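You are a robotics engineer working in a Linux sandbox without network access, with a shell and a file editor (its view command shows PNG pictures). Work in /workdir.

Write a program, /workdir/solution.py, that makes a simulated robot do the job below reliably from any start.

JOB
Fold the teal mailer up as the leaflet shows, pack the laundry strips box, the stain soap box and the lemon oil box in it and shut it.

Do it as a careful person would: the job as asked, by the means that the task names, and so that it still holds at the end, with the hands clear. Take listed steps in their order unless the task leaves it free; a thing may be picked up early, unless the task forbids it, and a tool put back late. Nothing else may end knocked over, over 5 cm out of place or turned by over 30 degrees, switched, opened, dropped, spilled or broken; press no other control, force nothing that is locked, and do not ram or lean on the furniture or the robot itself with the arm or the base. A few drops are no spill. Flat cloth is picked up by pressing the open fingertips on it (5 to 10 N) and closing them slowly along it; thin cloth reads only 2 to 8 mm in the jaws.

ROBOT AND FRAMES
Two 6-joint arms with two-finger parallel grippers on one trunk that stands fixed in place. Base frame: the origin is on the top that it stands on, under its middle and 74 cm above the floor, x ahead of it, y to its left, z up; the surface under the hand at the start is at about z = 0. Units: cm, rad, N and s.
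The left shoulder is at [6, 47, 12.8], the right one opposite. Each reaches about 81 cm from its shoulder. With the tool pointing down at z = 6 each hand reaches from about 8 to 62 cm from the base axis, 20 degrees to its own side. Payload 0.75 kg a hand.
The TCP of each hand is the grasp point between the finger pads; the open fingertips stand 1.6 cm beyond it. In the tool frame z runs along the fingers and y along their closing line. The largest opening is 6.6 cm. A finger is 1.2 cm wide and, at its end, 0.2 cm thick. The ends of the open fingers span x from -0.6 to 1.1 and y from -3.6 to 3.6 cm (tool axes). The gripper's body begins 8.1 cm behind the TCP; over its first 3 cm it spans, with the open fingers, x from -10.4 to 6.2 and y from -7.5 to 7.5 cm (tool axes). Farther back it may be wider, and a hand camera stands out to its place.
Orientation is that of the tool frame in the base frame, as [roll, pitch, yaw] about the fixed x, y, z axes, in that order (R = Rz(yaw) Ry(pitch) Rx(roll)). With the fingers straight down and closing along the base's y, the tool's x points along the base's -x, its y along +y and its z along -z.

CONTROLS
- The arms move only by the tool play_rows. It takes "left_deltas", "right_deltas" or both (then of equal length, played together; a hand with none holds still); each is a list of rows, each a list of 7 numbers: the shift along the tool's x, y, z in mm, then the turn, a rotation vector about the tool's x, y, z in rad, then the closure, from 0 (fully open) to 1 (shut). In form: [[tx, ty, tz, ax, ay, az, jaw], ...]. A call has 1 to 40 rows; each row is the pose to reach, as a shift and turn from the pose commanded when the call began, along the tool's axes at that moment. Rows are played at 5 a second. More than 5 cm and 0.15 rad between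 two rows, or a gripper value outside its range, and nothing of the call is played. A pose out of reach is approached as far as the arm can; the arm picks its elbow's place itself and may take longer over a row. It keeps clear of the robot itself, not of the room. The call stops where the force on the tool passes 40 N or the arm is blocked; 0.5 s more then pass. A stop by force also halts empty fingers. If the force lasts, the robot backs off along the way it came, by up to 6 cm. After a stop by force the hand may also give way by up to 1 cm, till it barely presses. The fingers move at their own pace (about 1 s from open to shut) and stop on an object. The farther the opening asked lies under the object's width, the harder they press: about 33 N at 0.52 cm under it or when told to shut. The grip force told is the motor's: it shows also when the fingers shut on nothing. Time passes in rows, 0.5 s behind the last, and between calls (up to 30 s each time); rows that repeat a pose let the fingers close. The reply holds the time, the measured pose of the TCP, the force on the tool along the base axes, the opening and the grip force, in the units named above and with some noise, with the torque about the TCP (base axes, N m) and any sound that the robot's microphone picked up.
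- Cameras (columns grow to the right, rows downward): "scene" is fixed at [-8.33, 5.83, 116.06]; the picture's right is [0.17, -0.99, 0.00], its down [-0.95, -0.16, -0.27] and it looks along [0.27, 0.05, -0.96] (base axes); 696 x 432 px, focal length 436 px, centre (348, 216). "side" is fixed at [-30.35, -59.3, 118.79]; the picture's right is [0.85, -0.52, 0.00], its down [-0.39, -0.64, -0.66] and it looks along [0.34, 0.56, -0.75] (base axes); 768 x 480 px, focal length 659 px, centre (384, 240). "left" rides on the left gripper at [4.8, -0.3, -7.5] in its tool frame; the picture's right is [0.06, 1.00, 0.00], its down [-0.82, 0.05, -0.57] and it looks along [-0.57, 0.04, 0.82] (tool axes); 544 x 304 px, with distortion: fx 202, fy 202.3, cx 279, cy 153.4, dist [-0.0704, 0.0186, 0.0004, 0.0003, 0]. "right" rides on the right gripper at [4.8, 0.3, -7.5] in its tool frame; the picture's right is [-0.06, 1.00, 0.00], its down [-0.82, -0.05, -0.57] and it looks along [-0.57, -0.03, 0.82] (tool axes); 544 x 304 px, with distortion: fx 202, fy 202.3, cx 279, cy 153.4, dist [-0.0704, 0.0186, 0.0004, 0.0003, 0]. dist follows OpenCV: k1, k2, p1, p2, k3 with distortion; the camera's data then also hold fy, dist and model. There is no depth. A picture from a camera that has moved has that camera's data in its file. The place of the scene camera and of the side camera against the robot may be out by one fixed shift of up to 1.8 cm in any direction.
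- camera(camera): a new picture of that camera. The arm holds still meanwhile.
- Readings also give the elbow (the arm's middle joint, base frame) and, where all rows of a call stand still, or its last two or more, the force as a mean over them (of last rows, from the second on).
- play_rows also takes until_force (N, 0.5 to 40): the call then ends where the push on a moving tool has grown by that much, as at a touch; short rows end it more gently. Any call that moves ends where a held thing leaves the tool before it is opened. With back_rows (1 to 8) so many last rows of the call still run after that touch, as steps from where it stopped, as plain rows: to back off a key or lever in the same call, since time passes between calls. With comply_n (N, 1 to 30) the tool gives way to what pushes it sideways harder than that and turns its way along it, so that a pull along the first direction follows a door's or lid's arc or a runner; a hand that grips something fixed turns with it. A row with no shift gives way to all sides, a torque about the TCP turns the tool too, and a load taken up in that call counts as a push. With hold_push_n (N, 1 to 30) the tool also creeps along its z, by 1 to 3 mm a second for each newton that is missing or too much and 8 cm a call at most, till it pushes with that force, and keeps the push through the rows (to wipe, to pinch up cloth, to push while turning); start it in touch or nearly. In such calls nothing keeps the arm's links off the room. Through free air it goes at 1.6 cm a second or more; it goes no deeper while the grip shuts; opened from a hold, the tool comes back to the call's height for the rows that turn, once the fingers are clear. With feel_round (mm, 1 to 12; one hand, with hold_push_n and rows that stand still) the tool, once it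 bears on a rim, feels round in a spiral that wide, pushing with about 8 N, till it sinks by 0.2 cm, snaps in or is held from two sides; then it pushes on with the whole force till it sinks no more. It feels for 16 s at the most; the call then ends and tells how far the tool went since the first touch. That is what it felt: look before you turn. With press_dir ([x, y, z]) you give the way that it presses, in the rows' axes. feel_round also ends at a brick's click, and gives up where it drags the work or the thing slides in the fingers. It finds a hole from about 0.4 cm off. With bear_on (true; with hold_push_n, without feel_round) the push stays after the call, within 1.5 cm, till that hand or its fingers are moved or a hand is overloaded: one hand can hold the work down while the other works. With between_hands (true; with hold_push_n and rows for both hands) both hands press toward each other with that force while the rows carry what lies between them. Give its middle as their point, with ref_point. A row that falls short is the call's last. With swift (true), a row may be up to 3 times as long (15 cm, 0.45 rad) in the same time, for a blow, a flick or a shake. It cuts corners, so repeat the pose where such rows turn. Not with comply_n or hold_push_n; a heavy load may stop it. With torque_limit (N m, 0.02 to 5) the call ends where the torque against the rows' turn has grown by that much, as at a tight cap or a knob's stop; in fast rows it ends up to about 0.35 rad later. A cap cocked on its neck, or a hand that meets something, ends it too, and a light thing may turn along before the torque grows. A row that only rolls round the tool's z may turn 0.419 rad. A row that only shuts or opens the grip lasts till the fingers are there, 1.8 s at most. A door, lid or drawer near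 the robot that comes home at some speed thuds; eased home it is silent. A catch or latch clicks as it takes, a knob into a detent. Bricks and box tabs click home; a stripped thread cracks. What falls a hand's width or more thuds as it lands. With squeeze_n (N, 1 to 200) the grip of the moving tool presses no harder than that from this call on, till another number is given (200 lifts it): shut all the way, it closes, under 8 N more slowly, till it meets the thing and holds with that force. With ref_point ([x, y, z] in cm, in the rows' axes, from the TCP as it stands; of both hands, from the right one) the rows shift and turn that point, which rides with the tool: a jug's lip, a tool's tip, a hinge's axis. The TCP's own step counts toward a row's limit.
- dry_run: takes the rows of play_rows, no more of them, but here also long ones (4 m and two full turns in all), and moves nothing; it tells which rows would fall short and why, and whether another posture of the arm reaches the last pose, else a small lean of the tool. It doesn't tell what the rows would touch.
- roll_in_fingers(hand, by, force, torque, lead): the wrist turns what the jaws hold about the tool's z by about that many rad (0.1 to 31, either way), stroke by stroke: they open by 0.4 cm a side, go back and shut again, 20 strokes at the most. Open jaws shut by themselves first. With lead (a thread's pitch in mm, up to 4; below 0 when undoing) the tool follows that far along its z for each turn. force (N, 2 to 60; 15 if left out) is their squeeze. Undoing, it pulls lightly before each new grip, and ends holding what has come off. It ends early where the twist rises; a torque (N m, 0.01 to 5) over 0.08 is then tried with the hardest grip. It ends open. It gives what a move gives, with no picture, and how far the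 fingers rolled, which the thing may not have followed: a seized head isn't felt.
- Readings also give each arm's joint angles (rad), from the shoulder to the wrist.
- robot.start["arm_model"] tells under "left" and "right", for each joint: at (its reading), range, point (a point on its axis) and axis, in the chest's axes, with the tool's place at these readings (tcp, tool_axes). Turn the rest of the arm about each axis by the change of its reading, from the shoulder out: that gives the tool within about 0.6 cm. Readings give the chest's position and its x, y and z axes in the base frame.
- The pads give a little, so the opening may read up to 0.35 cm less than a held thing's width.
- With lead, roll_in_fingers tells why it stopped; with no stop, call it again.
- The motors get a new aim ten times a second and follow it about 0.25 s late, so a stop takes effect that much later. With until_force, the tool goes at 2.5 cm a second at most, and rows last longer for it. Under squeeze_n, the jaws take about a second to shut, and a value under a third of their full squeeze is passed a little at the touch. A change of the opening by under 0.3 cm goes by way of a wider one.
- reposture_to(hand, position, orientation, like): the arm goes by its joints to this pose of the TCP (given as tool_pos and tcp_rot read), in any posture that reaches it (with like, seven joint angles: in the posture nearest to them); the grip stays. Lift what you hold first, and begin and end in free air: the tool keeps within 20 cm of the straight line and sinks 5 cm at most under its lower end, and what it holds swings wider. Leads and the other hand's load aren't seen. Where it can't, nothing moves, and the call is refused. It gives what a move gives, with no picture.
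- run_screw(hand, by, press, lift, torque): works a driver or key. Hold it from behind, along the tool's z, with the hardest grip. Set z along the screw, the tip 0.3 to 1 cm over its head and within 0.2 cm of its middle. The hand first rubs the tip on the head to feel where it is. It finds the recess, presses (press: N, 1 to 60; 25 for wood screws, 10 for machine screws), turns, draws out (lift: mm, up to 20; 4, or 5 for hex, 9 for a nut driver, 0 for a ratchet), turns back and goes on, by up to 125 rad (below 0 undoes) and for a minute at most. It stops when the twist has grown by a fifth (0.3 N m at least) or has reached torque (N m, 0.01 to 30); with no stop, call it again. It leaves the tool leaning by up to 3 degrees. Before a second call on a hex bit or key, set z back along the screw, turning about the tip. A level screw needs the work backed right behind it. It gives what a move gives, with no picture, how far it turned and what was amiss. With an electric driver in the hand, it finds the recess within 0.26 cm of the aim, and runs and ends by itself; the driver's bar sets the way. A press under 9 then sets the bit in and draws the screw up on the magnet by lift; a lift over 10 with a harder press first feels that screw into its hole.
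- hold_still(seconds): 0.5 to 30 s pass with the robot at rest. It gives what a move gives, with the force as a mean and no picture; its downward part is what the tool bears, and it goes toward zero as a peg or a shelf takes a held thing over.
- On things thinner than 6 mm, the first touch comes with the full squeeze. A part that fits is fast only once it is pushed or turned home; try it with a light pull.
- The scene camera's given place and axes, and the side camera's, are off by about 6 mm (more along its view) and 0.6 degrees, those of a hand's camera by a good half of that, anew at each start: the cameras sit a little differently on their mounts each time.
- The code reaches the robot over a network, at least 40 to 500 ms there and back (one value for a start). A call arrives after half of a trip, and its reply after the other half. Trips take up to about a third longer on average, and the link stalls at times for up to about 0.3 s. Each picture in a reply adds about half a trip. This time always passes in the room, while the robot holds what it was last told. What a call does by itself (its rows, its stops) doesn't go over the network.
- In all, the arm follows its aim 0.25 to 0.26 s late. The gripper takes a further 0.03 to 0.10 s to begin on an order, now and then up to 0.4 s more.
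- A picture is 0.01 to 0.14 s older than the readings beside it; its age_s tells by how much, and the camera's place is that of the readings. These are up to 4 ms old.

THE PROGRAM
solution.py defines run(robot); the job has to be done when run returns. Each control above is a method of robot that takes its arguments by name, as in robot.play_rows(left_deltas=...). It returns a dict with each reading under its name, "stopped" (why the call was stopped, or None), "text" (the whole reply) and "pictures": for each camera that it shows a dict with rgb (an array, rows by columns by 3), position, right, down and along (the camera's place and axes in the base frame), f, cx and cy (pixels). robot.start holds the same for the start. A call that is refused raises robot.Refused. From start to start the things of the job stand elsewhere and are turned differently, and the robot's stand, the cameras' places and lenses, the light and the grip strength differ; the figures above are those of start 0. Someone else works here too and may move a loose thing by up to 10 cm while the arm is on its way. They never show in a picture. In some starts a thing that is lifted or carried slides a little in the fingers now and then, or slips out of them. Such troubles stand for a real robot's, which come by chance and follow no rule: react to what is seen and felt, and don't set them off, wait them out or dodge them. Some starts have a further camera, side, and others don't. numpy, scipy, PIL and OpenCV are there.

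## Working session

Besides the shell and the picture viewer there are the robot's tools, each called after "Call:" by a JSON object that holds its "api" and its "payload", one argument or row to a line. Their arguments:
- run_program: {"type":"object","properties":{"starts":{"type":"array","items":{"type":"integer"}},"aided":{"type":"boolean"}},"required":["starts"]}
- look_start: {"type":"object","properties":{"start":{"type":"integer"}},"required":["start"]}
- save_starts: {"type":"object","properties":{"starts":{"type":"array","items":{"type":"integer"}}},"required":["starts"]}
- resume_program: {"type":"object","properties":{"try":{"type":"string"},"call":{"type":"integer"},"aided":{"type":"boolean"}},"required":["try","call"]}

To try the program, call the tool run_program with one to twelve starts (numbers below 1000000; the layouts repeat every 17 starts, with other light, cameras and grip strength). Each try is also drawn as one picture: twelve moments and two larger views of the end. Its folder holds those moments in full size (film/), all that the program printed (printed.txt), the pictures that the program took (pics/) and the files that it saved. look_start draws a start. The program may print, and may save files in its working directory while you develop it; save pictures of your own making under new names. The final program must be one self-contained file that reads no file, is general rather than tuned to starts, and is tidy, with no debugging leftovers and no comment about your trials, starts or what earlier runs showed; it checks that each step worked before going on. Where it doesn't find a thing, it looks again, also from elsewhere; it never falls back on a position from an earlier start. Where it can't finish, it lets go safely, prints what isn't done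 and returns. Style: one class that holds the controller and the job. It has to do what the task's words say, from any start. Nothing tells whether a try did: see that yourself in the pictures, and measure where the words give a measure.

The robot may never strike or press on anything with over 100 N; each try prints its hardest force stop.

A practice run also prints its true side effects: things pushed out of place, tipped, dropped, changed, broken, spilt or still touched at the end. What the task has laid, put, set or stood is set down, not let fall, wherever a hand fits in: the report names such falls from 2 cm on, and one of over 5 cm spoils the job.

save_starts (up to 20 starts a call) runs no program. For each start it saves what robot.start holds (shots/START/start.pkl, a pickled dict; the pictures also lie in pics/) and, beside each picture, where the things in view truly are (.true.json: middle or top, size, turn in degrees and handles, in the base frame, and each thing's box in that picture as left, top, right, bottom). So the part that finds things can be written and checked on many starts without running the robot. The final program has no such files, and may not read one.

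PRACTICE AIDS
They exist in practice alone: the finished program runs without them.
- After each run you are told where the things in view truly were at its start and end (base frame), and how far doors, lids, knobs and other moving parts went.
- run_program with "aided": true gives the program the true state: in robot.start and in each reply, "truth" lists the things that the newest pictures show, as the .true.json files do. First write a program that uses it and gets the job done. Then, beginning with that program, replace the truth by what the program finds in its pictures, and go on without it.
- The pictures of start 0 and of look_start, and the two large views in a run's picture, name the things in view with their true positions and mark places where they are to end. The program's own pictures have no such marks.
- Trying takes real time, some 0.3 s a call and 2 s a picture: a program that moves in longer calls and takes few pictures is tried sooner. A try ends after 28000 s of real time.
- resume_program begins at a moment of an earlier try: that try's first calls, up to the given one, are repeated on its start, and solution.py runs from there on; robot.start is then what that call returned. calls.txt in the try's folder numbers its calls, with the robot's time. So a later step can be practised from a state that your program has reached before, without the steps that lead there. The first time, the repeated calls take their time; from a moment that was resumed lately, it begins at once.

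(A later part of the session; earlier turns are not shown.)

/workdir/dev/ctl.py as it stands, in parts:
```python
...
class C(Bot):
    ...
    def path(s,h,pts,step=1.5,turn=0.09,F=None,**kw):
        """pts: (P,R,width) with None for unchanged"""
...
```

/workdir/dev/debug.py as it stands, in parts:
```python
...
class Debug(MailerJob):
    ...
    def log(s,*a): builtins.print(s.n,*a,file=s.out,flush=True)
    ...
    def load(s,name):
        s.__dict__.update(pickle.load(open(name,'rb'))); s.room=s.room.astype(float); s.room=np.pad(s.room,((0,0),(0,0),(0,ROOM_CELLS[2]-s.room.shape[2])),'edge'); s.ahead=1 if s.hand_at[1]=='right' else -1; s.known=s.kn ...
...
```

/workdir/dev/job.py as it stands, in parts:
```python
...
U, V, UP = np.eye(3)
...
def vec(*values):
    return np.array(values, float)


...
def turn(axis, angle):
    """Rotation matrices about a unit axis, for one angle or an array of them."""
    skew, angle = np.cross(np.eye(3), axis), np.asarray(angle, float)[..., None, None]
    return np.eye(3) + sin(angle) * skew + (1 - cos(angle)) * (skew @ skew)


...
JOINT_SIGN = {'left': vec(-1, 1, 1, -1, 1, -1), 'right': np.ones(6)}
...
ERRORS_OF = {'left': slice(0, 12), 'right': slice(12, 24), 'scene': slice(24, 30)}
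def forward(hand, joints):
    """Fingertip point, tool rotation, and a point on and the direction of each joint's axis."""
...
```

```bash
cd /workdir; ls runs/088_start34 runs/088_start34/pics | head -30; cat > tmp/sw.py <<'E'
import sys,pickle; sys.path.insert(0,'/workdir/dev')
from job import *
np.set_printoptions(precision=2,suppress=True,linewidth=200)
_,_,calls=pickle.load(open(f'/workdir/runs/{sys.argv[1]}/records.pkl','rb')); h=sys.argv[2]; t0=0; side=sys.argv[5] if len(sys.argv)>5 else h
for c in calls:
    r=c['reading']; dt=r['time_s']-t0; t0=r['time_s']
    if int(sys.argv[3])<=c['n']<=int(sys.argv[4]) and c['control']=='play_rows':
        q=np.degrees(np.delete(r[h+'_joint angles'],2))*JOINT_SIGN[h]+c['errors'][ERRORS_OF[h]][:6]; M=turn(UP,c['place'][2]); P,R=forward(h,q)[:2]; A=forward(h,c['aim'][h])[0]
        p=(P-c['place']*(1,1,0))@M; f=vec(*r[h+'_force'])@M; T={x['name'][12:]:x for x in r['truth'] if 'teal' in x['name']}
        g=lambda k:T.get(k,{}).get('now')
        m=T.get('',{})
        print(c['n'],f"dt{dt:.1f}",p.round(1),'err',((P-A)@M).round(1),'F',f.round(),f"w{r[h+'_grip_width']} g{r[h+'_gripper_force']}",'o',g(side+' outer wall'),'t',g(side+' wall top'),'i',g(side+' inner wall'),'eF',g(side+' front ear'),'eB',g(side+' back ear'),'F',g('front wall'),'B',g('back wall'),m.get('centre'),m.get('yaw'),m.get('tilt'),r.get('heard') or '')
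E
python tmp/sw.py 088_start34 right 423 446; echo; python tmp/sw.py 088_start48 right 402 428; echo; grep -n "== 8\|== 9\|hold l \[-10" runs/088_start{36,41,44}/log.txt
```

```text
runs/088_start34:
calls.txt
cp01.pkl
cp02.pkl
cp03.pkl
cp04.pkl
cp05.pkl
cp06.pkl
cp07.pkl
cp08.pkl
film
film.png
log.txt
pics
printed.txt
records.pkl
solution.py

runs/088_start34/pics:
000_left.json
000_left.png
000_right.json
000_right.png
000_scene.json
000_scene.png
000_side.json
000_side.png
001_scene.json
001_scene.png
002_scene.json
423 dt3.1 [26.5 -1.2  8.7] err [ 0.1  0.  -0.2] F [-1.  0.  1.] w0.02 g24.8 o None t -0.0 i 0.0 eF None eB None F 87.5 B 82.8 [35.6, -5.0, 0.2] -59.0 0 
427 dt2.8 [26.5 -1.6  8.6] err [ 0.1 -0.  -0.3] F [ 0. -0.  1.] w0.02 g24.9 o None t -0.0 i 0.0 eF None eB None F 87.5 B 82.7 [35.6, -4.9, 2.0] -59.0 10 
428 dt1.9 [22.7 -1.4  4. ] err [ 0.3 -0.1  0. ] F [ 3.  5. -1.] w0.02 g24.4 o 3.6 t 2.4 i 2.2 eF None eB None F None B 82.8 [35.5, -4.9, 2.0] -60.0 11 
429 dt2.0 [22.6 -1.3  4.1] err [ 0.2 -0.   0.1] F [ 2.  4. -2.] w0.02 g24.7 o 16.6 t 9.9 i 9.1 eF None eB None F None B 82.7 [35.5, -5.0, 0.2] -60.0 0 
430 dt3.8 [12.4 -1.3  8.6] err [0.2 0.  0.3] F [3. 3. 1.] w5.49 g0.0 o 86.5 t 5.8 i 5.1 eF 89.2 eB 88.9 F None B None [35.3, -5.0, 0.2] -61.0 0 
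431 dt1.1 [12.4 -1.3  8.6] err [0.2 0.  0.3] F [2. 1. 1.] w5.49 g0.0 o 86.6 t 5.8 i 5.0 eF 89.2 eB 89.5 F None B None [35.3, -5.0, 0.2] -61.0 0 
432 dt8.1 [10.  -1.1  1.9] err [0.  0.2 0.1] F [-2.  6. -0.] w0.87 g7.0 o 90.0 t 69.3 i 110.7 eF 89.6 eB 89.6 F None B 91.2 [35.3, -5.0, 0.2] -61.0 0 
433 dt1.2 [ 9.9 -1.3  2.6] err [-0.1 -0.  -0.2] F [-1. -0.  0.] w1.33 g1.0 o 89.9 t 67.8 i 108.3 eF 89.6 eB 89.6 F None B 91.2 [35.4, -5.0, 0.2] -61.0 0 
434 dt1.2 [10.1 -1.2  2.6] err [ 0.   0.1 -0.1] F [-1.  2. -5.] w0.89 g9.9 o 90.0 t 68.3 i 111.7 eF 89.7 eB 89.6 F None B 91.2 [35.4, -5.0, 0.3] -61.0 1 
435 dt1.7 [10.2 -1.1  1.8] err [0.1 0.2 0.2] F [ 0. -1. 18.] w0.88 g12.4 o 90.0 t 68.4 i 111.6 eF 89.7 eB 89.6 F None B 91.2 [35.4, -5.1, 0.2] -61.0 0 
436 dt1.4 [ 9.9 -1.3  2.7] err [-0.1 -0.  -0.2] F [-1.  1. -4.] w1.31 g1.1 o 90.0 t 67.7 i 108.5 eF 89.6 eB 89.6 F None B 91.2 [35.3, -5.1, 0.2] -61.0 1 
437 dt1.3 [10.1 -1.3  2.7] err [ 0.  -0.  -0.2] F [ 1.  1. -0.] w0.82 g19.5 o 90.0 t 68.0 i 112.0 eF 89.7 eB 89.7 F None B 91.2 [35.4, -5.1, 0.3] -61.0 1 
438 dt2.0 [10.1 -1.3  2.3] err [0.  0.  0.8] F [ 1. -8. 27.] w0.82 g20.4 o 90.0 t 68.5 i 111.5 eF 89.6 eB 89.6 F None B 91.2 [35.3, -5.1, 0.2] -61.0 0 
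439 dt1.3 [ 9.9 -1.2  2.9] err [-0.1  0.1 -0.1] F [-1.  0. -3.] w1.23 g0.1 o 89.9 t 67.8 i 108.7 eF 89.6 eB 89.6 F None B 91.2 [35.4, -5.1, 0.2] -61.0 0 
440 dt1.2 [10.1 -1.2  3. ] err [0.1 0.1 0. ] F [-1.  2.  1.] w0.83 g14.1 o 90.0 t 68.1 i 111.9 eF 89.7 eB 89.7 F None B 91.2 [35.4, -5.1, 0.3] -61.0 1 
441 dt2.1 [10.1 -1.2  1.7] err [0.1 0.1 0.2] F [-1. -1. 24.] w0.88 g16.0 o 90.0 t 68.6 i 111.4 eF 89.6 eB 89.6 F None B 91.2 [35.3, -5.1, 0.2] -61.0 0 
442 dt1.0 [ 9.9 -1.7  1.6] err [-0.2 -0.4 -0.3] F [-0.  1.  1.] w1.41 g1.0 o 89.9 t 67.6 i 108.2 eF 89.6 eB 89.6 F 87.2 B None [35.3, -5.2, 0.2] -61.0 0 
443 dt1.1 [ 9.9 -1.6  1.7] err [-0.2 -0.3 -0.1] F [-1.  3. -2.] w3.02 g0.0 o 89.8 t 67.5 i 101.1 eF 89.6 eB 89.6 F 87.3 B None [35.3, -5.2, 0.2] -61.0 0 
445 dt1.6 [ 9.8 -5.1  9.2] err [-0.  -0.2 -0.3] F [-2.  3. -1.] w3.02 g0.1 o 88.9 t 65.5 i 66.5 eF 89.5 eB 89.5 F None B 91.2 [35.3, -5.2, 0.2] -62.0 0 

402 dt3.4 [26.4 -1.3  9.1] err [-0.   0.1  0.2] F [ 1.  3. -0.] w0.0 g25.6 o None t -0.0 i -0.1 eF None eB None F 91.5 B 82.4 [41.6, 0.0, 0.2] -74.0 0 
406 dt4.1 [26.4 -2.1  9.2] err [-0.   0.1  0.2] F [ 0.  3. -2.] w0.0 g24.9 o 0.1 t -0.0 i -0.1 eF None eB None F 91.5 B 82.1 [41.6, 0.2, 1.9] -73.0 10 
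407 dt2.2 [22.7 -1.2  3.9] err [0.3 0.1 0. ] F [ 2.  4. -2.] w0.0 g24.9 o 2.9 t 1.9 i 1.7 eF None eB None F 91.5 B 82.2 [41.6, 0.3, 2.0] -73.0 10 
408 dt2.2 [22.5 -1.3  4. ] err [0.1 0.  0.1] F [ 1.  5. -3.] w0.0 g24.8 o 15.6 t 9.4 i 8.6 eF None eB None F 91.5 B 82.2 [41.7, 0.2, 0.2] -74.0 0 
409 dt4.0 [12.3 -1.2  8.4] err [0.1 0.1 0.1] F [ 2. -3.  1.] w5.48 g0.1 o 85.0 t 5.5 i 4.8 eF 89.3 eB 88.6 F None B None [41.4, 0.2, 0.2] -75.0 0 
410 dt1.4 [12.3 -1.1  8.4] err [0.1 0.2 0.1] F [ 2. -2.  0.] w5.48 g0.1 o 84.9 t 4.6 i 3.9 eF 89.4 eB 89.4 F None B 92.1 [41.3, 0.4, 0.2] -75.0 0 
411 dt8.4 [ 9.4 -1.4  1.9] err [-0.6 -0.1  0. ] F [-5.  6. -1.] w1.06 g0.4 o 90.0 t 68.8 i 110.7 eF 89.6 eB 89.6 F 86.1 B 91.2 [41.4, 0.5, 0.2] -75.0 0 
412 dt1.9 [ 9.5 -1.5  2.8] err [-0.6 -0.2  0.1] F [-2.  1. -2.] w1.31 g0.7 o 89.9 t 65.0 i 111.7 eF 89.6 eB 89.6 F 85.5 B 91.2 [41.5, 0.4, 0.2] -74.0 0 
413 dt1.6 [ 9.5 -1.4  2.9] err [-0.5 -0.1  0.2] F [-2.  1. -1.] w0.87 g9.8 o 90.2 t 65.0 i 114.9 eF 89.8 eB 89.8 F 85.5 B 91.2 [41.5, 0.4, 0.2] -74.0 0 
414 dt2.0 [ 9.6 -1.3  1.7] err [-0.5 -0.   0.2] F [-2. -0. 16.] w0.92 g12.1 o 90.2 t 65.4 i 114.4 eF 89.8 eB 89.7 F 85.0 B 91.2 [41.5, 0.4, 0.2] -74.0 0 
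415 dt1.6 [ 9.6 -1.4  2.9] err [-0.4 -0.1  0. ] F [-1.  1. -4.] w1.31 g0.7 o 90.1 t 62.8 i 115.2 eF 89.7 eB 89.7 F 85.0 B None [41.5, 0.4, 0.2] -74.0 0 
416 dt1.6 [ 9.6 -1.4  2.9] err [-0.4 -0.1  0.1] F [-3.  1. -0.] w0.84 g13.6 o 90.3 t 62.7 i 117.0 eF 89.9 eB 89.8 F 85.0 B 91.2 [41.6, 0.3, 0.2] -74.0 0 
417 dt2.2 [ 9.7 -1.4  1.9] err [-0.4 -0.1  0.3] F [-1. -2. 20.] w0.93 g15.2 o 90.2 t 63.3 i 116.5 eF 89.9 eB 89.8 F 85.0 B None [41.5, 0.3, 0.2] -74.0 0 
418 dt1.7 [ 9.5 -1.5  2.9] err [-0.5 -0.2 -0.1] F [-2.  0. -4.] w1.28 g0.7 o 90.1 t 61.1 i 115.4 eF 89.7 eB 89.7 F 85.0 B None [41.5, 0.3, 0.2] -74.0 0 
419 dt1.3 [ 9.6 -1.4  3. ] err [-0.4 -0.1  0. ] F [-4.  4. -0.] w0.85 g12.4 o 90.3 t 61.1 i 118.6 eF 90.0 eB 90.0 F 85.0 B None [41.6, 0.3, 0.2] -73.0 0 
420 dt2.5 [ 9.6 -1.5  1.4] err [-0.4 -0.2 -0.1] F [-2.  2. 20.] w0.91 g13.4 o 90.2 t 64.0 i 115.9 eF 89.8 eB 89.8 F 84.6 B None [41.5, 0.3, 0.2] -74.0 0 
421 dt1.7 [ 9.8 -1.6  1.4] err [-0.2 -0.3 -0.5] F [-1. -0. -4.] w1.38 g0.4 o 90.2 t 63.2 i 116.0 eF 89.8 eB 89.8 F None B 91.2 [41.5, 0.3, 0.2] -74.0 0 
422 dt1.4 [ 9.8 -1.5  1.5] err [-0.2 -0.2 -0.4] F [-1.  0. -3.] w3.0 g0.0 o 89.7 t 60.0 i 111.6 eF 89.6 eB 89.6 F None B 91.2 [41.5, 0.3, 0.2] -74.0 0 
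424 dt1.8 [ 9.8 -5.   9.1] err [ 0.1 -0.2 -0.2] F [-2.  2. -2.] w2.99 g0.1 o 52.5 t 37.5 i 71.0 eF 87.3 eB 88.2 F None B 91.3 [41.3, 0.3, 0.2] -74.0 0 
426 dt1.0 [ 9.9 -5.1  9.2] err [ 0.1 -0.3 -0.1] F [-2.  2. -1.] w2.99 g0.2 o 52.0 t 37.6 i 71.2 eF 87.3 eB 88.3 F None B 91.4 [41.3, 0.3, 0.2] -74.0 0 
427 dt1.6 [ 9.9 -5.1  9.2] err [ 0.1 -0.3 -0.1] F [-2.  2. -2.] w2.98 g0.1 o 52.0 t 37.5 i 70.9 eF 87.3 eB None F 83.4 B 60.5 [41.3, 0.3, 0.2] -74.0 0 
428 dt1.8 [ 9.9 -5.1  9.2] err [ 0.1 -0.3 -0.1] F [-1.  3. -1.] w2.99 g0.2 o 52.0 t 37.5 i 70.7 eF 87.3 eB 84.5 F 83.4 B None [41.3, 0.3, 0.2] -74.0 0 

runs/088_start36/log.txt:63:335 == 8 fold the right side wall  cpu 53
runs/088_start36/log.txt:71:364    hold l [-10.1    3.62   4.78] [-0.   0.6 -0.8] w 0.17 F [ 2. -2.  2.]
runs/088_start36/log.txt:75:392 == 9 fold the left side wall  cpu 62
runs/088_start41/log.txt:62:338 == 8 fold the right side wall  cpu 51
runs/088_start41/log.txt:70:366    hold l [-10.1    3.62   4.78] [-0.   0.6 -0.8] w 0.22 F [-2.  6.  5.]
runs/088_start41/log.txt:74:396 == 9 fold the left side wall  cpu 59
runs/088_start44/log.txt:57:316 == 8 fold the right side wall  cpu 48
runs/088_start44/log.txt:65:344    hold l [-10.1    3.62   4.78] [-0.   0.6 -0.8] w 0.21 F [-1. -0.  5.]
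runs/088_start44/log.txt:69:374 == 9 fold the left side wall  cpu 58
```

View /workdir/runs/088_start34/film.png

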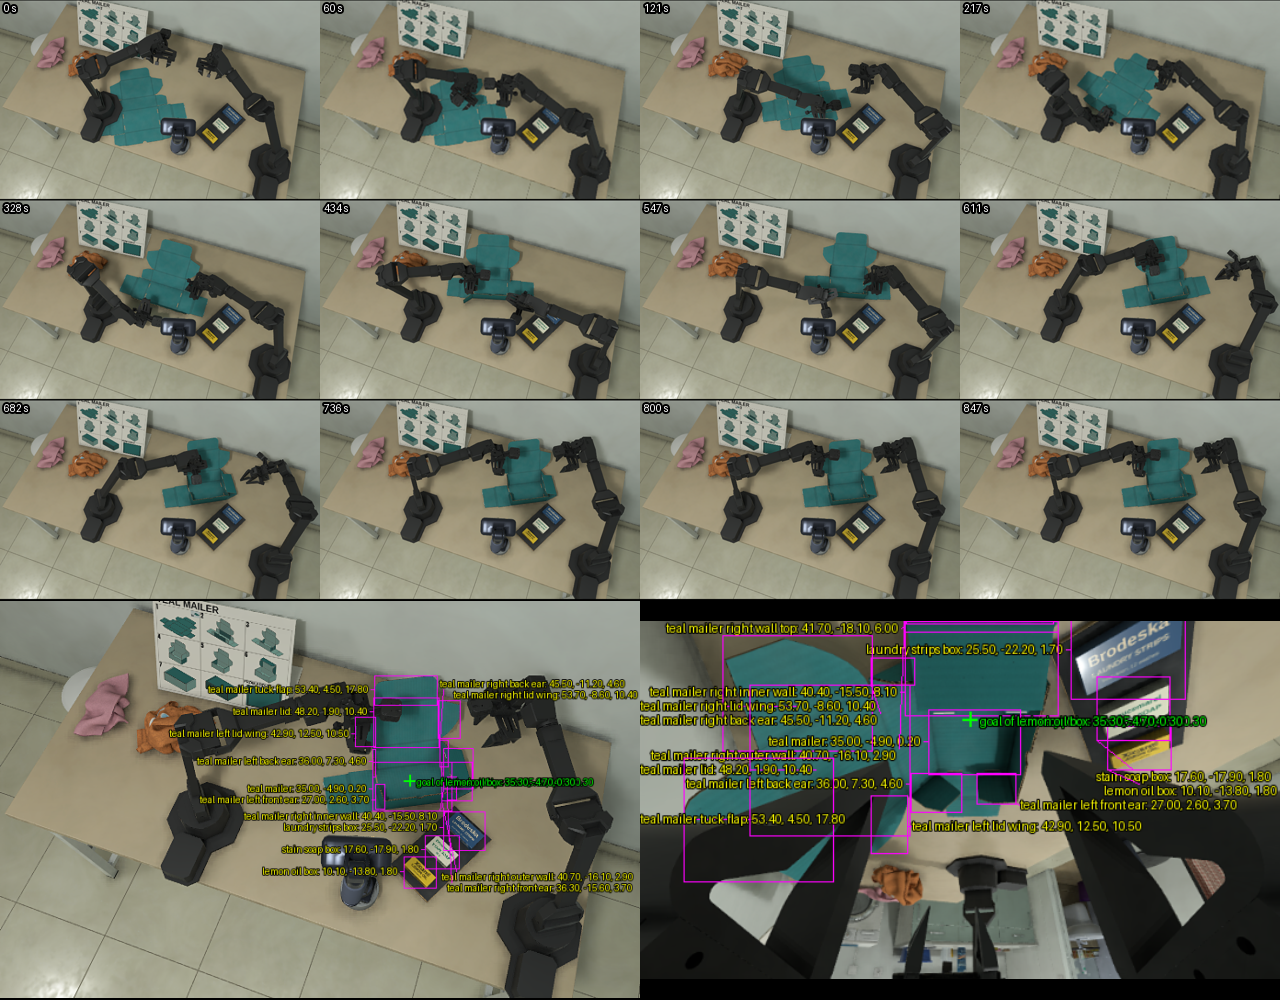

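```bash
cd /workdir; cat > tmp/sw2.py <<'E'
import sys,pickle,glob,re; sys.path.insert(0,'/workdir/dev')
from job import *
np.set_printoptions(precision=2,suppress=True,linewidth=200)
for run in sorted(sum([glob.glob(f'/workdir/runs/{a}*') for a in sys.argv[1:]],[])):
    try: _,_,calls=pickle.load(open(run+'/records.pkl','rb'))
    except Exception: continue
    L=open(run+'/log.txt').read()
    st={int(m.group(2)):int(m.group(1)) for m in re.finditer(r'(\d+) == (\d+)',L)}
    for k,h in((8,'right'),(9,'left')):
        if k not in st: continue
        on=False; out=[]; pre=None
        for c in calls:
            if not st[k]<c['n']<st.get(k+1,9999) or c['control']!='play_rows': continue
            r=c['reading']; T={x['name'][12:]:x for x in r['truth'] if 'teal' in x['name']}; g=lambda k:T.get(k,{}).get('now')
            q=np.degrees(np.delete(r[h+'_joint angles'],2))*JOINT_SIGN[h]+c['errors'][ERRORS_OF[h]][:6]; M=turn(UP,c['place'][2]); P,R=forward(h,q)[:2]; A=forward(h,c['aim'][h])[0]
            p=(P-c['place']*(1,1,0))@M
            if not on and (g(h+' inner wall') or 0)>80: on=True; out.append(f"PRE{pre} p{p.round(1)} e{((P-A)@M).round(1)}")
            if not on: pre=(g(h+' outer wall'),g(h+' wall top'),g(h+' inner wall'),'F',g('front wall'))
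            if on:
                out.append(f"({g(h+' wall top')},{g(h+' inner wall')} F{g('front wall') or ''} B{g('back wall') or ''} w{r[h+'_grip_width']} z{p[2]:.1f}{' CLICK' if r.get('heard') else ''})")
                if r.get('heard') or len(out)>5: break
        print(run.split('/')[-1],h[0],*out)
E
python tmp/sw2.py 088 083
```

```text
083_start18 r PRE(86.0, 4.4, 3.8, 'F', None) p[-10.4   3.1   4.2] e[-0.3  0.2 -0. ] (69.4,110.7 F88.6 B w0.18 z4.2) (77.3,102.0 F88.6 B w0.18 z4.2) (78.0,102.3 F88.6 B w0.18 z4.2) (80.0,100.3 F88.6 B w0.18 z4.1 CLICK)
083_start18 l PRE(84.9, 5.9, 5.2, 'F', None) p[10.1 -1.1  4.1] e[ 0.   0.1 -0.1] (76.8,94.1 F86.9 B w0.85 z4.1) (69.3,109.5 F86.9 B w0.85 z4.1) (70.2,109.8 F86.9 B w0.85 z4.1) (81.7,98.6 F86.3 B w0.85 z4.1 CLICK)
083_start21 r PRE(85.2, 5.1, 4.3, 'F', None) p[ 9.7 -1.2  2.5] e[-0.3  0.1  0.6] (69.4,108.8 F B86.2 w2.23 z2.5) (69.4,108.9 F84.7 B w1.07 z2.4) (69.4,108.8 F B86.1 w1.38 z2.8) (69.8,110.3 F B86.1 w0.89 z2.9) (80.1,100.2 F84.7 B w0.93 z0.9)
083_start21 l PRE(87.6, 5.7, 5.0, 'F', None) p[-10.2  -1.    2.3] e[-0.1  0.3  0.4] (70.4,109.6 F84.8 B w0.93 z2.3) (74.2,105.0 F84.8 B w1.28 z2.8) (75.4,104.8 F84.8 B w0.86 z2.9) (79.9,100.4 F84.8 B w0.92 z1.6 CLICK)
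083_start28 r PRE(85.6, 5.5, 4.7, 'F', None) p[ 9.4 -1.   2.4] e[-0.7  0.3  0.5] (74.9,97.2 F88.3 B w1.63 z2.4) (79.9,99.4 F B91.1 w1.24 z2.6) (80.5,99.8 F B91.1 w0.86 z2.7 CLICK)
083_start28 l PRE(85.2, 6.1, 5.3, 'F', None) p[-9.5 -1.2  2.8] e[0.5 0.1 0.9] (76.4,94.7 F88.2 B w1.58 z2.8) (77.2,102.1 F88.2 B w1.31 z2.8) (78.3,102.0 F88.2 B w0.88 z3.0) (81.8,98.5 F88.2 B w0.89 z2.4 CLICK)
083_start30 r PRE(85.3, 4.4, 3.8, 'F', None) p[ 9.6 -1.1  2.7] e[-0.5  0.2  0.8] (70.3,109.7 F B87.3 w0.89 z2.7) (79.4,100.8 F B87.4 w1.39 z2.7) (79.6,100.7 F89.3 B w0.87 z2.9) (80.9,99.4 F B87.4 w0.96 z1.9 CLICK)
083_start30 l PRE(85.6, 5.6, 4.8, 'F', None) p[-9.6 -1.1  2.8] e[0.5 0.2 1. ] (70.7,104.4 F88.1 B w1.24 z2.8) (69.6,106.8 F88.1 B w1.33 z2.8) (69.5,106.9 F88.1 B w1.2 z2.9) (80.6,99.7 F87.7 B w0.91 z1.0 CLICK)
083_start32 r PRE(87.2, 5.0, 4.2, 'F', None) p[ 9.4 -1.1  2.7] e[-0.6  0.2  0.9] (77.3,93.2 F88.8 B w1.76 z2.7) (80.3,99.2 F B90.0 w1.33 z2.7 CLICK)
083_start32 l PRE(87.3, 5.6, 4.9, 'F', None) p[-9.6 -1.   2.7] e[0.5 0.3 0.9] (80.2,88.9 F88.9 B w1.82 z2.7) (78.4,100.9 F88.9 B w1.33 z2.9) (78.8,100.5 F88.9 B w1.33 z3.1) (80.4,99.9 F88.9 B w0.89 z3.1 CLICK)
083_start33 r PRE(83.8, 5.2, 4.5, 'F', None) p[ 9.3 -1.2  2.5] e[-0.7  0.1  0.7] (75.8,95.6 F89.6 B w1.61 z2.5) (78.3,101.0 F B87.5 w1.27 z2.7) (79.7,100.6 F B87.6 w0.85 z2.8) (80.0,100.3 F B87.6 w0.89 z2.1 CLICK)
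083_start33 l PRE(86.2, 5.7, 5.0, 'F', None) p[-9.5 -1.2  2.7] e[0.6 0.1 0.9] (75.3,96.3 F88.6 B w1.53 z2.7) (78.4,100.9 F88.1 B w1.3 z2.8) (79.3,101.0 F88.1 B w0.87 z3.0) (80.4,100.0 F88.1 B w0.89 z2.5 CLICK)
088_start34 r PRE(86.6, 5.8, 5.0, 'F', None) p[10.  -1.1  1.9] e[0.  0.2 0.1] (69.3,110.7 F B91.2 w0.87 z1.9) (67.8,108.3 F B91.2 w1.33 z2.6) (68.3,111.7 F B91.2 w0.89 z2.6) (68.4,111.6 F B91.2 w0.88 z1.8) (67.7,108.5 F B91.2 w1.31 z2.7)
088_start36 r PRE(86.0, 4.4, 3.8, 'F', None) p[ 9.2 -1.1  2.8] e[-0.9  0.2  1. ] (75.8,95.5 F89.3 B w1.65 z2.8) (77.7,102.0 F B87.4 w1.37 z2.8) (78.3,101.9 F89.5 B w0.88 z3.0) (80.2,100.0 F B87.3 w0.89 z2.7 CLICK)
088_start36 l PRE(84.4, 5.6, 4.9, 'F', None) p[-9.6 -1.2  2.7] e[0.4 0.1 0.8] (70.6,109.5 F86.9 B w0.87 z2.7) (76.4,103.8 F86.9 B w1.38 z2.7) (76.7,103.5 F86.9 B w0.9 z2.9) (82.6,97.8 F86.6 B w0.92 z1.8 CLICK)
088_start39 r PRE(85.4, 4.4, 3.8, 'F', None) p[ 9.3 -1.2  2.6] e[-0.8  0.1  0.8] (84.3,82.9 F89.3 B87.8 w2.06 z2.6) (74.9,97.0 F89.3 B87.8 w1.57 z3.1) (74.2,98.0 F89.3 B87.8 w1.56 z3.1) (74.0,98.5 F89.3 B88.0 w1.74 z1.5) (70.6,104.6 F89.3 B88.1 w1.42 z2.6)
088_start39 l PRE(84.9, 5.6, 4.8, 'F', None) p[-9.2 -1.3  2.5] e[ 0.8 -0.   0.7] (82.3,85.8 F88.3 B w2.0 z2.5) (72.0,101.8 F88.3 B w1.43 z2.7) (71.2,103.3 F88.3 B w1.36 z2.9) (71.0,103.9 F88.3 B w1.45 z1.6) (69.5,107.7 F88.3 B w1.32 z3.0)
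088_start40 r PRE(83.3, 4.7, 4.0, 'F', None) p[ 9.2 -1.2  2.3] e[-0.8  0.1  0.5] (75.7,95.8 F86.1 B w1.7 z2.3) (69.3,109.5 F B89.8 w1.34 z2.9) (70.1,109.9 F86.1 B w0.9 z3.0) (82.8,97.6 F85.6 B w0.92 z1.1 CLICK)
088_start40 l PRE(84.9, 5.8, 5.1, 'F', None) p[-9.4 -1.3  2.6] e[0.6 0.  0.7] (77.1,93.6 F85.8 B w1.65 z2.6) (73.0,100.1 F85.8 B w1.48 z2.7) (72.6,100.7 F85.8 B w1.49 z2.7) (72.3,101.3 F85.8 B w1.6 z1.2) (70.2,105.5 F85.8 B w1.38 z2.4)
088_start41 r PRE(85.4, 4.7, 4.0, 'F', None) p[ 9.4 -1.2  2.4] e[-0.7  0.1  0.5] (71.7,102.5 F B88.4 w1.42 z2.4) (69.3,109.6 F B88.3 w1.34 z2.7) (70.1,109.9 F B88.3 w0.89 z2.8) (80.8,99.5 F B88.0 w0.93 z1.6 CLICK)
088_start41 l PRE(87.4, 5.5, 4.8, 'F', None) p[-9.5 -1.   3. ] e[0.6 0.3 1.2] (78.5,91.3 F90.0 B w1.71 z3.0) (78.1,101.2 F90.0 B w1.31 z3.4) (79.3,101.0 F90.0 B w0.87 z3.4) (81.1,99.2 F89.9 B w0.9 z2.8 CLICK)
088_start42 r PRE(86.7, 5.4, 4.7, 'F', None) p[ 9.6 -0.9  2.5] e[-0.5  0.4  0.7] (77.9,92.2 F89.1 B w1.78 z2.5) (71.6,102.6 F89.1 B w1.42 z2.7) (71.4,103.0 F89.1 B w1.41 z2.8) (71.1,103.7 F89.2 B w1.43 z1.6) (69.5,107.5 F B89.3 w1.48 z3.1)
088_start42 l PRE(85.7, 5.6, 4.9, 'F', None) p[-9.4 -1.2  2.9] e[0.7 0.1 1.1] (77.8,92.4 F88.8 B w1.67 z2.9) (77.5,101.8 F88.8 B w1.27 z3.0) (78.4,101.8 F88.8 B w0.88 z3.2) (80.0,100.3 F88.8 B w0.91 z2.8 CLICK)
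088_start43 r PRE(85.1, 5.7, 4.9, 'F', None) p[ 9.4 -1.   2.4] e[-0.7  0.3  0.5] (73.8,98.7 F B90.7 w1.57 z2.4) (80.2,100.0 F B90.6 w1.32 z2.8 CLICK)
088_start43 l PRE(85.8, 5.7, 5.0, 'F', None) p[-9.5 -1.1  2.8] e[0.6 0.2 1. ] (72.7,100.6 F88.9 B w1.41 z2.8) (69.3,109.3 F88.9 B w1.24 z3.0) (70.6,109.5 F88.9 B w0.86 z3.0) (80.1,100.2 F88.7 B w0.86 z2.4 CLICK)
088_start44 r PRE(85.5, 5.3, 4.6, 'F', None) p[ 9.4 -1.   2.4] e[-0.7  0.3  0.6] (74.7,97.3 F88.2 B w1.56 z2.4) (79.8,99.5 F B90.4 w1.33 z2.7) (80.7,99.6 F88.0 B w0.92 z2.9 CLICK)
088_start44 l PRE(85.2, 6.0, 5.2, 'F', None) p[-9.8 -1.1  2.6] e[0.3 0.2 0.8] (69.9,106.2 F87.8 B w1.18 z2.6) (69.6,107.0 F87.8 B w1.53 z2.9) (69.4,108.7 F87.8 B w1.02 z3.1) (80.8,99.5 F84.8 B w0.94 z1.0 CLICK)
088_start46 r PRE(85.6, 5.2, 4.4, 'F', None) p[ 9.4 -1.1  2.5] e[-0.7  0.2  0.7] (76.0,95.2 F88.0 B w1.68 z2.5) (80.4,99.1 F B89.7 w1.32 z2.9 CLICK)
088_start46 l PRE(82.5, 5.8, 5.1, 'F', None) p[-9.2 -1.5  2.6] e[ 0.8 -0.2  0.8] (75.6,95.9 F87.6 B w1.57 z2.6) (76.8,103.3 F87.3 B w1.35 z2.8) (77.0,103.2 F87.3 B w0.9 z2.9) (81.8,98.5 F87.2 B w0.95 z1.2 CLICK)
088_start47 r PRE(85.4, 5.3, 4.5, 'F', None) p[ 9.4 -1.1  2.4] e[-0.7  0.2  0.6] (76.1,95.1 F87.6 B w1.69 z2.4) (78.4,100.9 F B88.5 w1.27 z2.8) (79.6,100.7 F B88.5 w0.85 z2.9) (80.2,100.1 F B88.5 w0.9 z2.6 CLICK)
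088_start47 l PRE(84.4, 5.5, 4.8, 'F', None) p[-9.4 -1.5  2.5] e[ 0.6 -0.2  0.7] (72.7,100.8 F87.2 B w1.41 z2.5) (77.5,101.8 F87.0 B w1.37 z2.9) (78.4,101.8 F87.0 B w0.89 z2.8) (83.3,97.1 F87.0 B w0.92 z1.3 CLICK)
088_start48 r PRE(84.9, 4.6, 3.9, 'F', None) p[ 9.4 -1.4  1.9] e[-0.6 -0.1  0. ] (68.8,110.7 F86.1 B91.2 w1.06 z1.9) (65.0,111.7 F85.5 B91.2 w1.31 z2.8) (65.0,114.9 F85.5 B91.2 w0.87 z2.9) (65.4,114.4 F85.0 B91.2 w0.92 z1.7) (62.8,115.2 F85.0 B w1.31 z2.9)
```

```bash
cd /workdir; sed -n 1,400p src/a_base.py | grep -n "PANELS\|FINISHED\|INNER_WALL\|def on_inner_wall\|def on_wall\|def section\|def along\|def outside\|HALF_\|MID\|FRONT_WALL" ; sed -n '/^HALF_U/,/^def panel_frames/p' src/a_base.py; sed -n '/^def along/,$p' src/a_base.py
```

```text
201:MID = 0.15                       # half the card's thickness
202:HALF_U, HALF_V = 10.33, 6.4      # half the base
203:WALL, WALL_TOP, INNER_WALL, FRONT_WALL = 7.09, 0.67, 6.7, 6.9
206:FINISHED = {'outer': 90., 'top': 82.5, 'inner': 97., 'front ear': 90., 'back ear': 90.}    # a latched side
222:        'front': ('base', (0, -HALF_V), -U,
224:        'back': ('base', (0, HALF_V), U, both([(10, 6.4), (10, 13.5)])),
238:    return {name: (parent, vec(*pivot, MID), axis, np.c_[outline, np.full(len(outline), MID)])
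242:PANELS = blank_panels()
243:NAMES = list(PANELS)
246:for _number, _panel in enumerate(PANELS.values()):
259:    for number, (_, _, _, outline) in enumerate(PANELS.values()):
264:    faces = vec(*product(np.arange(-24.5, 25, 1.4), np.arange(-12.7, 33, 1.4), [MID]))
278:        parent, pivot, axis, _ = PANELS[name]
293:    distance = (MID - eyes[..., 2]) / (rays[..., 2] + 1e-9)
300:def along(angle):
305:def outside(angle):
310:def on_wall(angle, radius, offset=0.):
311:    return vec(0, MID) + radius * along(angle) + offset * outside(angle)
314:def on_inner_wall(outer, top, rolled, radius):
319:def section(origin, inward, flip):
HALF_U, HALF_V = 10.33, 6.4      # half the base
WALL, WALL_TOP, INNER_WALL, FRONT_WALL = 7.09, 0.67, 6.7, 6.9
LID_HINGE, TUCK_HINGE, WING_HINGE, EAR_HINGE = 13.5, 25.97, 9.2, 10.0
SIDES = (1, -1)                  # right, left
FINISHED = {'outer': 90., 'top': 82.5, 'inner': 97., 'front ear': 90., 'back ear': 90.}    # a latched side


def blank_panels():
    """Each panel of the flat blank: its parent, a point on its hinge, the hinge's axis, its outline."""
    def both(half):
        return half + [(-u, v) for u, v in half[::-1]]

    def mirrored(outline, across, along=1):
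        return [(across * u, along * v) for u, v in outline][::across * along]

    ear = [(10, 6.75), (15.4, 6.75), (15.75, 7.1), (15.75, 11.7), (13.45, 12.95), (10, 13.2)]
    wing = [(9.2, 13.9), (10.6, 14.35), (11.45, 14.8), (12.7, 15.8), (13.8, 17.1), (14.7, 18.4),
            (15.2, 19.2), (15.2, 23.2), (9.2, 25.3)]
    panels = {
        'base': (None, (0, 0), U, both([(10.33, -6.4), (10.33, 6.4)])),
        'front': ('base', (0, -HALF_V), -U,
                  both([(.01, -12.3), (.7, -12.6), (1, -13.3), (10, -13.3), (10, -6.4)])),
        'back': ('base', (0, HALF_V), U, both([(10, 6.4), (10, 13.5)])),
        'lid': ('back', (0, LID_HINGE), U, both([(9.2, 13.5), (9.2, 25.97)])),
        'tuck': ('lid', (0, TUCK_HINGE), U,
                 both([(8.65, 25.97), (8.65, 30.4), (8.4, 31.4), (7.7, 32.1), (6.65, 32.4)])),
    }
    for side in SIDES:
        for name, parent, hinge, outline in (
                ('outer', 'base', 10.33, [(10.33, -6.45), (17.42, -6.45), (17.42, 6.45), (10.33, 6.45)]),
                ('top', ('outer', side), 17.42, [(17.42, -6.1), (18.09, -6.1), (18.09, 6.1), (17.42, 6.1)]),
                ('inner', ('top', side), 18.09, [(18.09, -6.05), (24.8, -5.75), (24.8, 5.75), (18.09, 6.05)]),
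                ('front ear', 'front', EAR_HINGE, mirrored(ear, 1, -1)),
                ('back ear', 'back', EAR_HINGE, ear),
                ('wing', 'lid', WING_HINGE, wing)):
            panels[name, side] = (parent, (side * hinge, 0), -side * V, mirrored(outline, side))
    return {name: (parent, vec(*pivot, MID), axis, np.c_[outline, np.full(len(outline), MID)])
            for name, (parent, pivot, axis, outline) in panels.items()}


PANELS = blank_panels()
NAMES = list(PANELS)
HINGES = NAMES[1:]
PANEL_MAP = np.full((700, 700), -1, np.int32)
for _number, _panel in enumerate(PANELS.values()):
    cv2.fillPoly(PANEL_MAP, [np.int32((_panel[3][:, :2] + 35) * 160 - 8)], _number, shift=4)


def panel_at(points):
    """Number of the panel that covers each point of the flat blank, or -1."""
    cells = np.clip((points[..., :2] + 35) * 10, 0, 699).astype(int)
    return PANEL_MAP[cells[..., 1], cells[..., 0]]


def blank_samples():
    """Points along all edges with their outward normals and panels, and points all over the faces."""
    edges = []
    for number, (_, _, _, outline) in enumerate(PANELS.values()):
        for start, end in zip(outline, np.roll(outline, -1, axis=0)):
            count = max(1, int(length(end - start) / .8))
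            normal = np.cross(unit(end - start), UP)
            edges += [(start + (end - start) * (k + .5) / count, normal, number) for k in range(count)]
    faces = vec(*product(np.arange(-24.5, 25, 1.4), np.arange(-12.7, 33, 1.4), [MID]))
    return *(np.array(column) for column in zip(*edges)), faces[panel_at(faces) >= 0]


EDGE, EDGE_NORMAL, EDGE_PANEL, FACE = blank_samples()
EDGE_IS_CUT = panel_at(EDGE + .17 * EDGE_NORMAL) < 0
FACE_PANEL = panel_at(FACE)
CARD, CARD_PANEL = np.r_[EDGE, FACE], np.r_[EDGE_PANEL, FACE_PANEL]


def panel_frames(angles):
def along(angle):
    """Direction of a wall that is raised by this angle."""
    return vec(-cos(angle), sin(angle))


def outside(angle):
    """Normal of the outer face of a wall that is raised by this angle."""
    return vec(-sin(angle), -cos(angle))


def on_wall(angle, radius, offset=0.):
    return vec(0, MID) + radius * along(angle) + offset * outside(angle)


def on_inner_wall(outer, top, rolled, radius):
    """Point on the inner side wall, which is `rolled` against the outer one by way of the wall top."""
    return on_wall(outer, WALL) + WALL_TOP * along(outer + top) + radius * along(outer + rolled)


def section(origin, inward, flip):
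    """Maker of poses in the plane across a hinge; `flip` tells which way the camera faces."""
    axis = np.cross(UP, inward)

    def pose(point, elevation, opening=0., finger=0, slant=0):
        """`point` lies between the fingers, or at the tip of the outer (1) or inner (-1) one."""
        point = point - finger * outside(elevation) * opening / 2
        rotation = turn(axis, elevation - 90) @ tool(axis * sin(slant) - UP * cos(slant), flip * axis)
        return origin + inward * point[0] + UP * point[1], rotation, opening
    return pose


# ------------------------------------------------------------------------ the boxes and the room

# A box's size, how high it is gripped, where it goes across the mailer and how it leans as it is set down.
Box = namedtuple('Box', 'size grip u lean')
BOXES = {'laundry strips': Box(vec(10, 5.4, 1.6), .5, 4.95, 14),
         'stain soap': Box(vec(7.8, 4.8, 1.7), .5, -5.3, -14),
         'lemon oil': Box(vec(8.2, 3.6, 1.7), 1., 0, 0)}
BOX_V = 0.5
BOARD_TOP = 0.9
TABLE_HUE = vec(.045, -.195)     # logarithms of red and of blue over green
TABLE_POINTS = vec(*product(np.arange(0, 45, 1.5), np.arange(-40, 40, 1.5), [0]))

CELL, ROOM_CORNER, ROOM_CELLS = 1.25, vec(-65, -80, 0), (116, 129, 44)
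ROOM_POINTS = ROOM_CORNER + CELL * np.stack(np.indices(ROOM_CELLS), -1)
MAST_LEAN = vec(.36, 0)                                 # the robot's mast slants backward
HEAD_AT, HEAD_RADIUS = vec(-13, 0, 68), 11              # and carries a head
FEET = vec((0, 0, 5.5), (6, 47, 10), (6, -47, 10))      # x, y and radius of what the robot stands on

# One way for a hand to do its part of a step, in the mailer's frame.
Way = namedtuple('Way', 'hand stages poses spheres margin dislike')
```

```bash
cd /workdir; awk '$1>=135' runs/088_start37/log.txt | cut -c1-220 | head -60; echo; awk '$1>=166 && $1<=295' runs/088_start40/log.txt | cut -c1-220; echo;  awk '$1>=455 && $1<=530' runs/088_start39/log.txt | cut -c1-250
```

```text
140 look 29.1,26.3,-101 off 0.6,0.2,-1 F=23/24
140 == 2 raise the back wall  cpu 16
140   plan [  23.5   25.  -105. ] c0.6 left#43/80 m2.2 r1.3 right#85/160 m1.1 r0.7
145  glance 29.1,26.3,-101 off 0.6,0.2,-1 
148    hold l [ 2.5  -9.25  3.1 ] [-0.47  0.61 -0.64] w 0.25 F [-0. -0. -1.]
159 look 25.2,24.8,-103 off 0.5,0.2,-1 
159    slid [  29.1    26.28 -101.42] -> [  25.17   24.83 -103.46] for [  23.5   25.  -105. ]
159   plan stay c0.3 left#40/80 m2.2 r0.4 right#157/160 m0.3 r0.3
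168  glance 25.1,24.9,-104 off 0.6,0.1,-0 
172    hold r [ 5.  19.   0.3] [-0.71 -0.   -0.71] w 0.0 F [4. 7. 8.]
192 look 24.9,24.7,-103 off 0.6,0.2,-1 F=63/62 B=44/45
192 == 3 raise the front wall  cpu 38
192   plan [ 33.5   7.5 -45. ] c1.0 left#6/8 m3.1 r1.0 right#31/160 m1.0 r1.0
198  glance 24.9,24.7,-103 off 0.6,0.2,-1 
201    hold l [ 5.   -8.27  3.8 ] [ 0.    0.46 -0.89] w 0.19 F [0. 0. 1.]
213 look 31.0,12.8,-48 off 0.5,0.2,-1 
213    slid [  24.91   24.73 -102.96] -> [ 30.98  12.83 -48.37] for [ 33.5   7.5 -45. ]
213   plan [ 33.5   7.5 -45. ] c1.0 left#6/8 m3.1 r1.0 right#31/160 m1.0 r1.0
218  glance 31.0,12.7,-48 off 0.5,0.3,-1 
221    hold l [-2.5  -8.2   3.83] [ 0.34  0.41 -0.84] w 0.19 F [-1. -0.  8.]
233 look 33.1,7.8,-44 off 0.6,0.3,-1 
233    slid [ 30.98  12.83 -48.37] -> [ 33.1    7.81 -44.45] for [ 33.5   7.5 -45. ]
233   plan stay c1.0 left#6/8 m3.1 r1.0 right#31/160 m1.0 r1.0
240  glance 33.2,8.1,-45 off 0.5,0.0,-0 
244    hold r [7.  2.8 0.3] [-0.17  0.2  -0.97] w 0.0 F [ 7.  9. 14.]
258 look 33.4,8.1,-47 off 0.5,0.2,-1 F=75/74
258   plan stay c1.0 left#6/8 m3.4 r1.1 right#31/160 m1.0 r1.0
265  glance 33.4,8.4,-47 off 0.5,-0.1,-1 
269    hold r [7.  2.8 0.3] [-0.17  0.2  -0.97] w 0.04 F [ 4.  7. 17.]
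283 look 33.7,8.4,-49 off 0.5,0.3,-1 
283   plan stay c1.0 left#6/8 m3.2 r1.0 right#31/160 m1.0 r1.0
290  glance 33.7,8.7,-49 off 0.5,0.0,-1 
294    hold r [7.  2.8 0.3] [-0.17  0.2  -0.97] w 0.0 F [-1. -3. 16.]
308 look 34.0,8.7,-50 off 0.5,0.2,-1 
308   plan stay c0.8 left#6/8 m3.1 r0.8 right#31/160 m1.0 r1.0
315  glance 34.0,9.0,-50 off 0.5,-0.1,-1 
319    hold r [7.  2.8 0.3] [-0.17  0.2  -0.97] w 0.0 F [ 3.  4. 15.]
333 look 34.4,9.0,-53 off 0.5,0.2,-1 
333 Stopped, since it did not take in 4 tries. Not done: raise the front wall; fold in the right back ear; fold in the right front ear; fold in the left back ear; fold in the left front ear; fold the right side wall; fol
333 cpu 59 peak 371 MB

168 look 24.3,22.1,-105 off 0.0,-0.2,-0 F=62/62 B=43/45
168 == 3 raise the front wall  cpu 36
168   plan [ 33.5   7.5 -45. ] c1.0 left#6/8 m3.1 r1.2 right#31/160 m1.0 r1.0
176  glance 24.3,22.0,-105 off 0.0,-0.1,-0 
179    hold l [ 5.   -8.3   3.78] [ 0.    0.46 -0.89] w 0.23 F [-1. -1.  5.]
184   tight transit left -2.7
185   REFUSED reposture_to it found no way there; nothing moved
193 look 30.4,18.1,-28 off 0.1,-0.3,-0 
193    slid [  24.27   22.13 -104.94] -> [ 30.38  18.06 -27.6 ] for [ 33.5   7.5 -45. ]
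193   plan [ 33.5   7.5 -45. ] c1.0 left#6/8 m3.0 r1.2 right#31/160 m1.0 r1.0
202  glance 30.4,17.9,-28 off 0.1,-0.1,-0 
205    hold l [-2.5  -8.36  3.75] [ 0.34  0.45 -0.83] w 0.21 F [-0. -1.  3.]
219 look 33.4,7.3,-45 off 0.0,-0.2,0 
219    slid [ 30.38  18.06 -27.6 ] -> [ 33.37   7.32 -45.03] for [ 33.5   7.5 -45. ]
219   plan stay c1.0 left#6/8 m3.0 r1.2 right#31/160 m1.0 r1.0
226  glance 33.3,7.3,-45 off 0.1,-0.2,-0 
230    hold r [7.  2.8 0.3] [-0.17  0.2  -0.97] w 0.0 F [ 2.  2. 11.]
244 look 33.9,8.1,-50 off 0.1,-0.3,0 F=72/71 wR=7/0
244   plan stay c0.8 left#6/8 m3.4 r0.8 right#36/160 m1.1 r1.1
251  glance 34.0,8.0,-50 off 0.0,-0.2,0 
255    hold r [7.  2.8 0.3] [-0.17  0.2  -0.97] w 0.0 F [-2. -2.  8.]
269 look 36.8,9.7,-67 off 0.1,-0.3,-1 wR=7/0
269   plan stay c1.0 left#4/8 m3.2 r1.4 right#77/160 m1.1 r1.1
276  glance 36.8,9.7,-67 off 0.1,-0.3,-1 
280    hold r [7.  2.8 0.3] [-0.71 -0.   -0.71] w 0.02 F [2. 3. 8.]
294 look 37.0,9.5,-68 off 0.1,-0.3,0 F=90/89 eRF=-38/-37 wR=9/0 eLF=-37/-37
294 == 4 fold in the right back ear  cpu 56
294   plan [ 43.5  10.  -90. ] c1.0 right#0/2 m1.8 r1.1 left#3/6 m3.7 r2.8

455   heard click, click
470 look 40.2,3.2,-104 off -0.0,-0.1,0 Lo=91/90 Lt=73/84 Li=65/96 eLF=90/90 eLB=90/90
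470 == 10 pack the laundry strips box  cpu 90
473   plan stay c1.0 left#3/4 m1.0 r1.0
476   REFUSED reposture_to it found no way there; nothing moved
477   REFUSED reposture_to it found no way there; nothing moved
479   REFUSED reposture_to it found no way there; nothing moved
481   REFUSED reposture_to it found no way there; nothing moved
482   REFUSED reposture_to it found no way there; nothing moved
483   REFUSED reposture_to it found no way there; nothing moved
485   REFUSED reposture_to it found no way there; nothing moved
486   REFUSED reposture_to it found no way there; nothing moved
488   REFUSED reposture_to it found no way there; nothing moved
490   REFUSED reposture_to it found no way there; nothing moved
491   REFUSED reposture_to it found no way there; nothing moved
493   REFUSED reposture_to it found no way there; nothing moved
493 Starting the step afresh: it found no way there; nothing moved
499 look 40.2,3.2,-104 off -0.0,-0.1,0 
502   plan stay c1.0 left#3/4 m1.0 r1.0
505   REFUSED reposture_to it found no way there; nothing moved
507   REFUSED reposture_to it found no way there; nothing moved
508   REFUSED reposture_to it found no way there; nothing moved
510   REFUSED reposture_to it found no way there; nothing moved
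512   REFUSED reposture_to it found no way there; nothing moved
513   REFUSED reposture_to it found no way there; nothing moved
515   REFUSED reposture_to it found no way there; nothing moved
517   REFUSED reposture_to it found no way there; nothing moved
518   REFUSED reposture_to it found no way there; nothing moved
520   REFUSED reposture_to it found no way there; nothing moved
521   REFUSED reposture_to it found no way there; nothing moved
523   REFUSED reposture_to it found no way there; nothing moved
523 Starting the step afresh: it found no way there; nothing moved
530 look 40.2,3.2,-104 off -0.0,-0.1,0 
```

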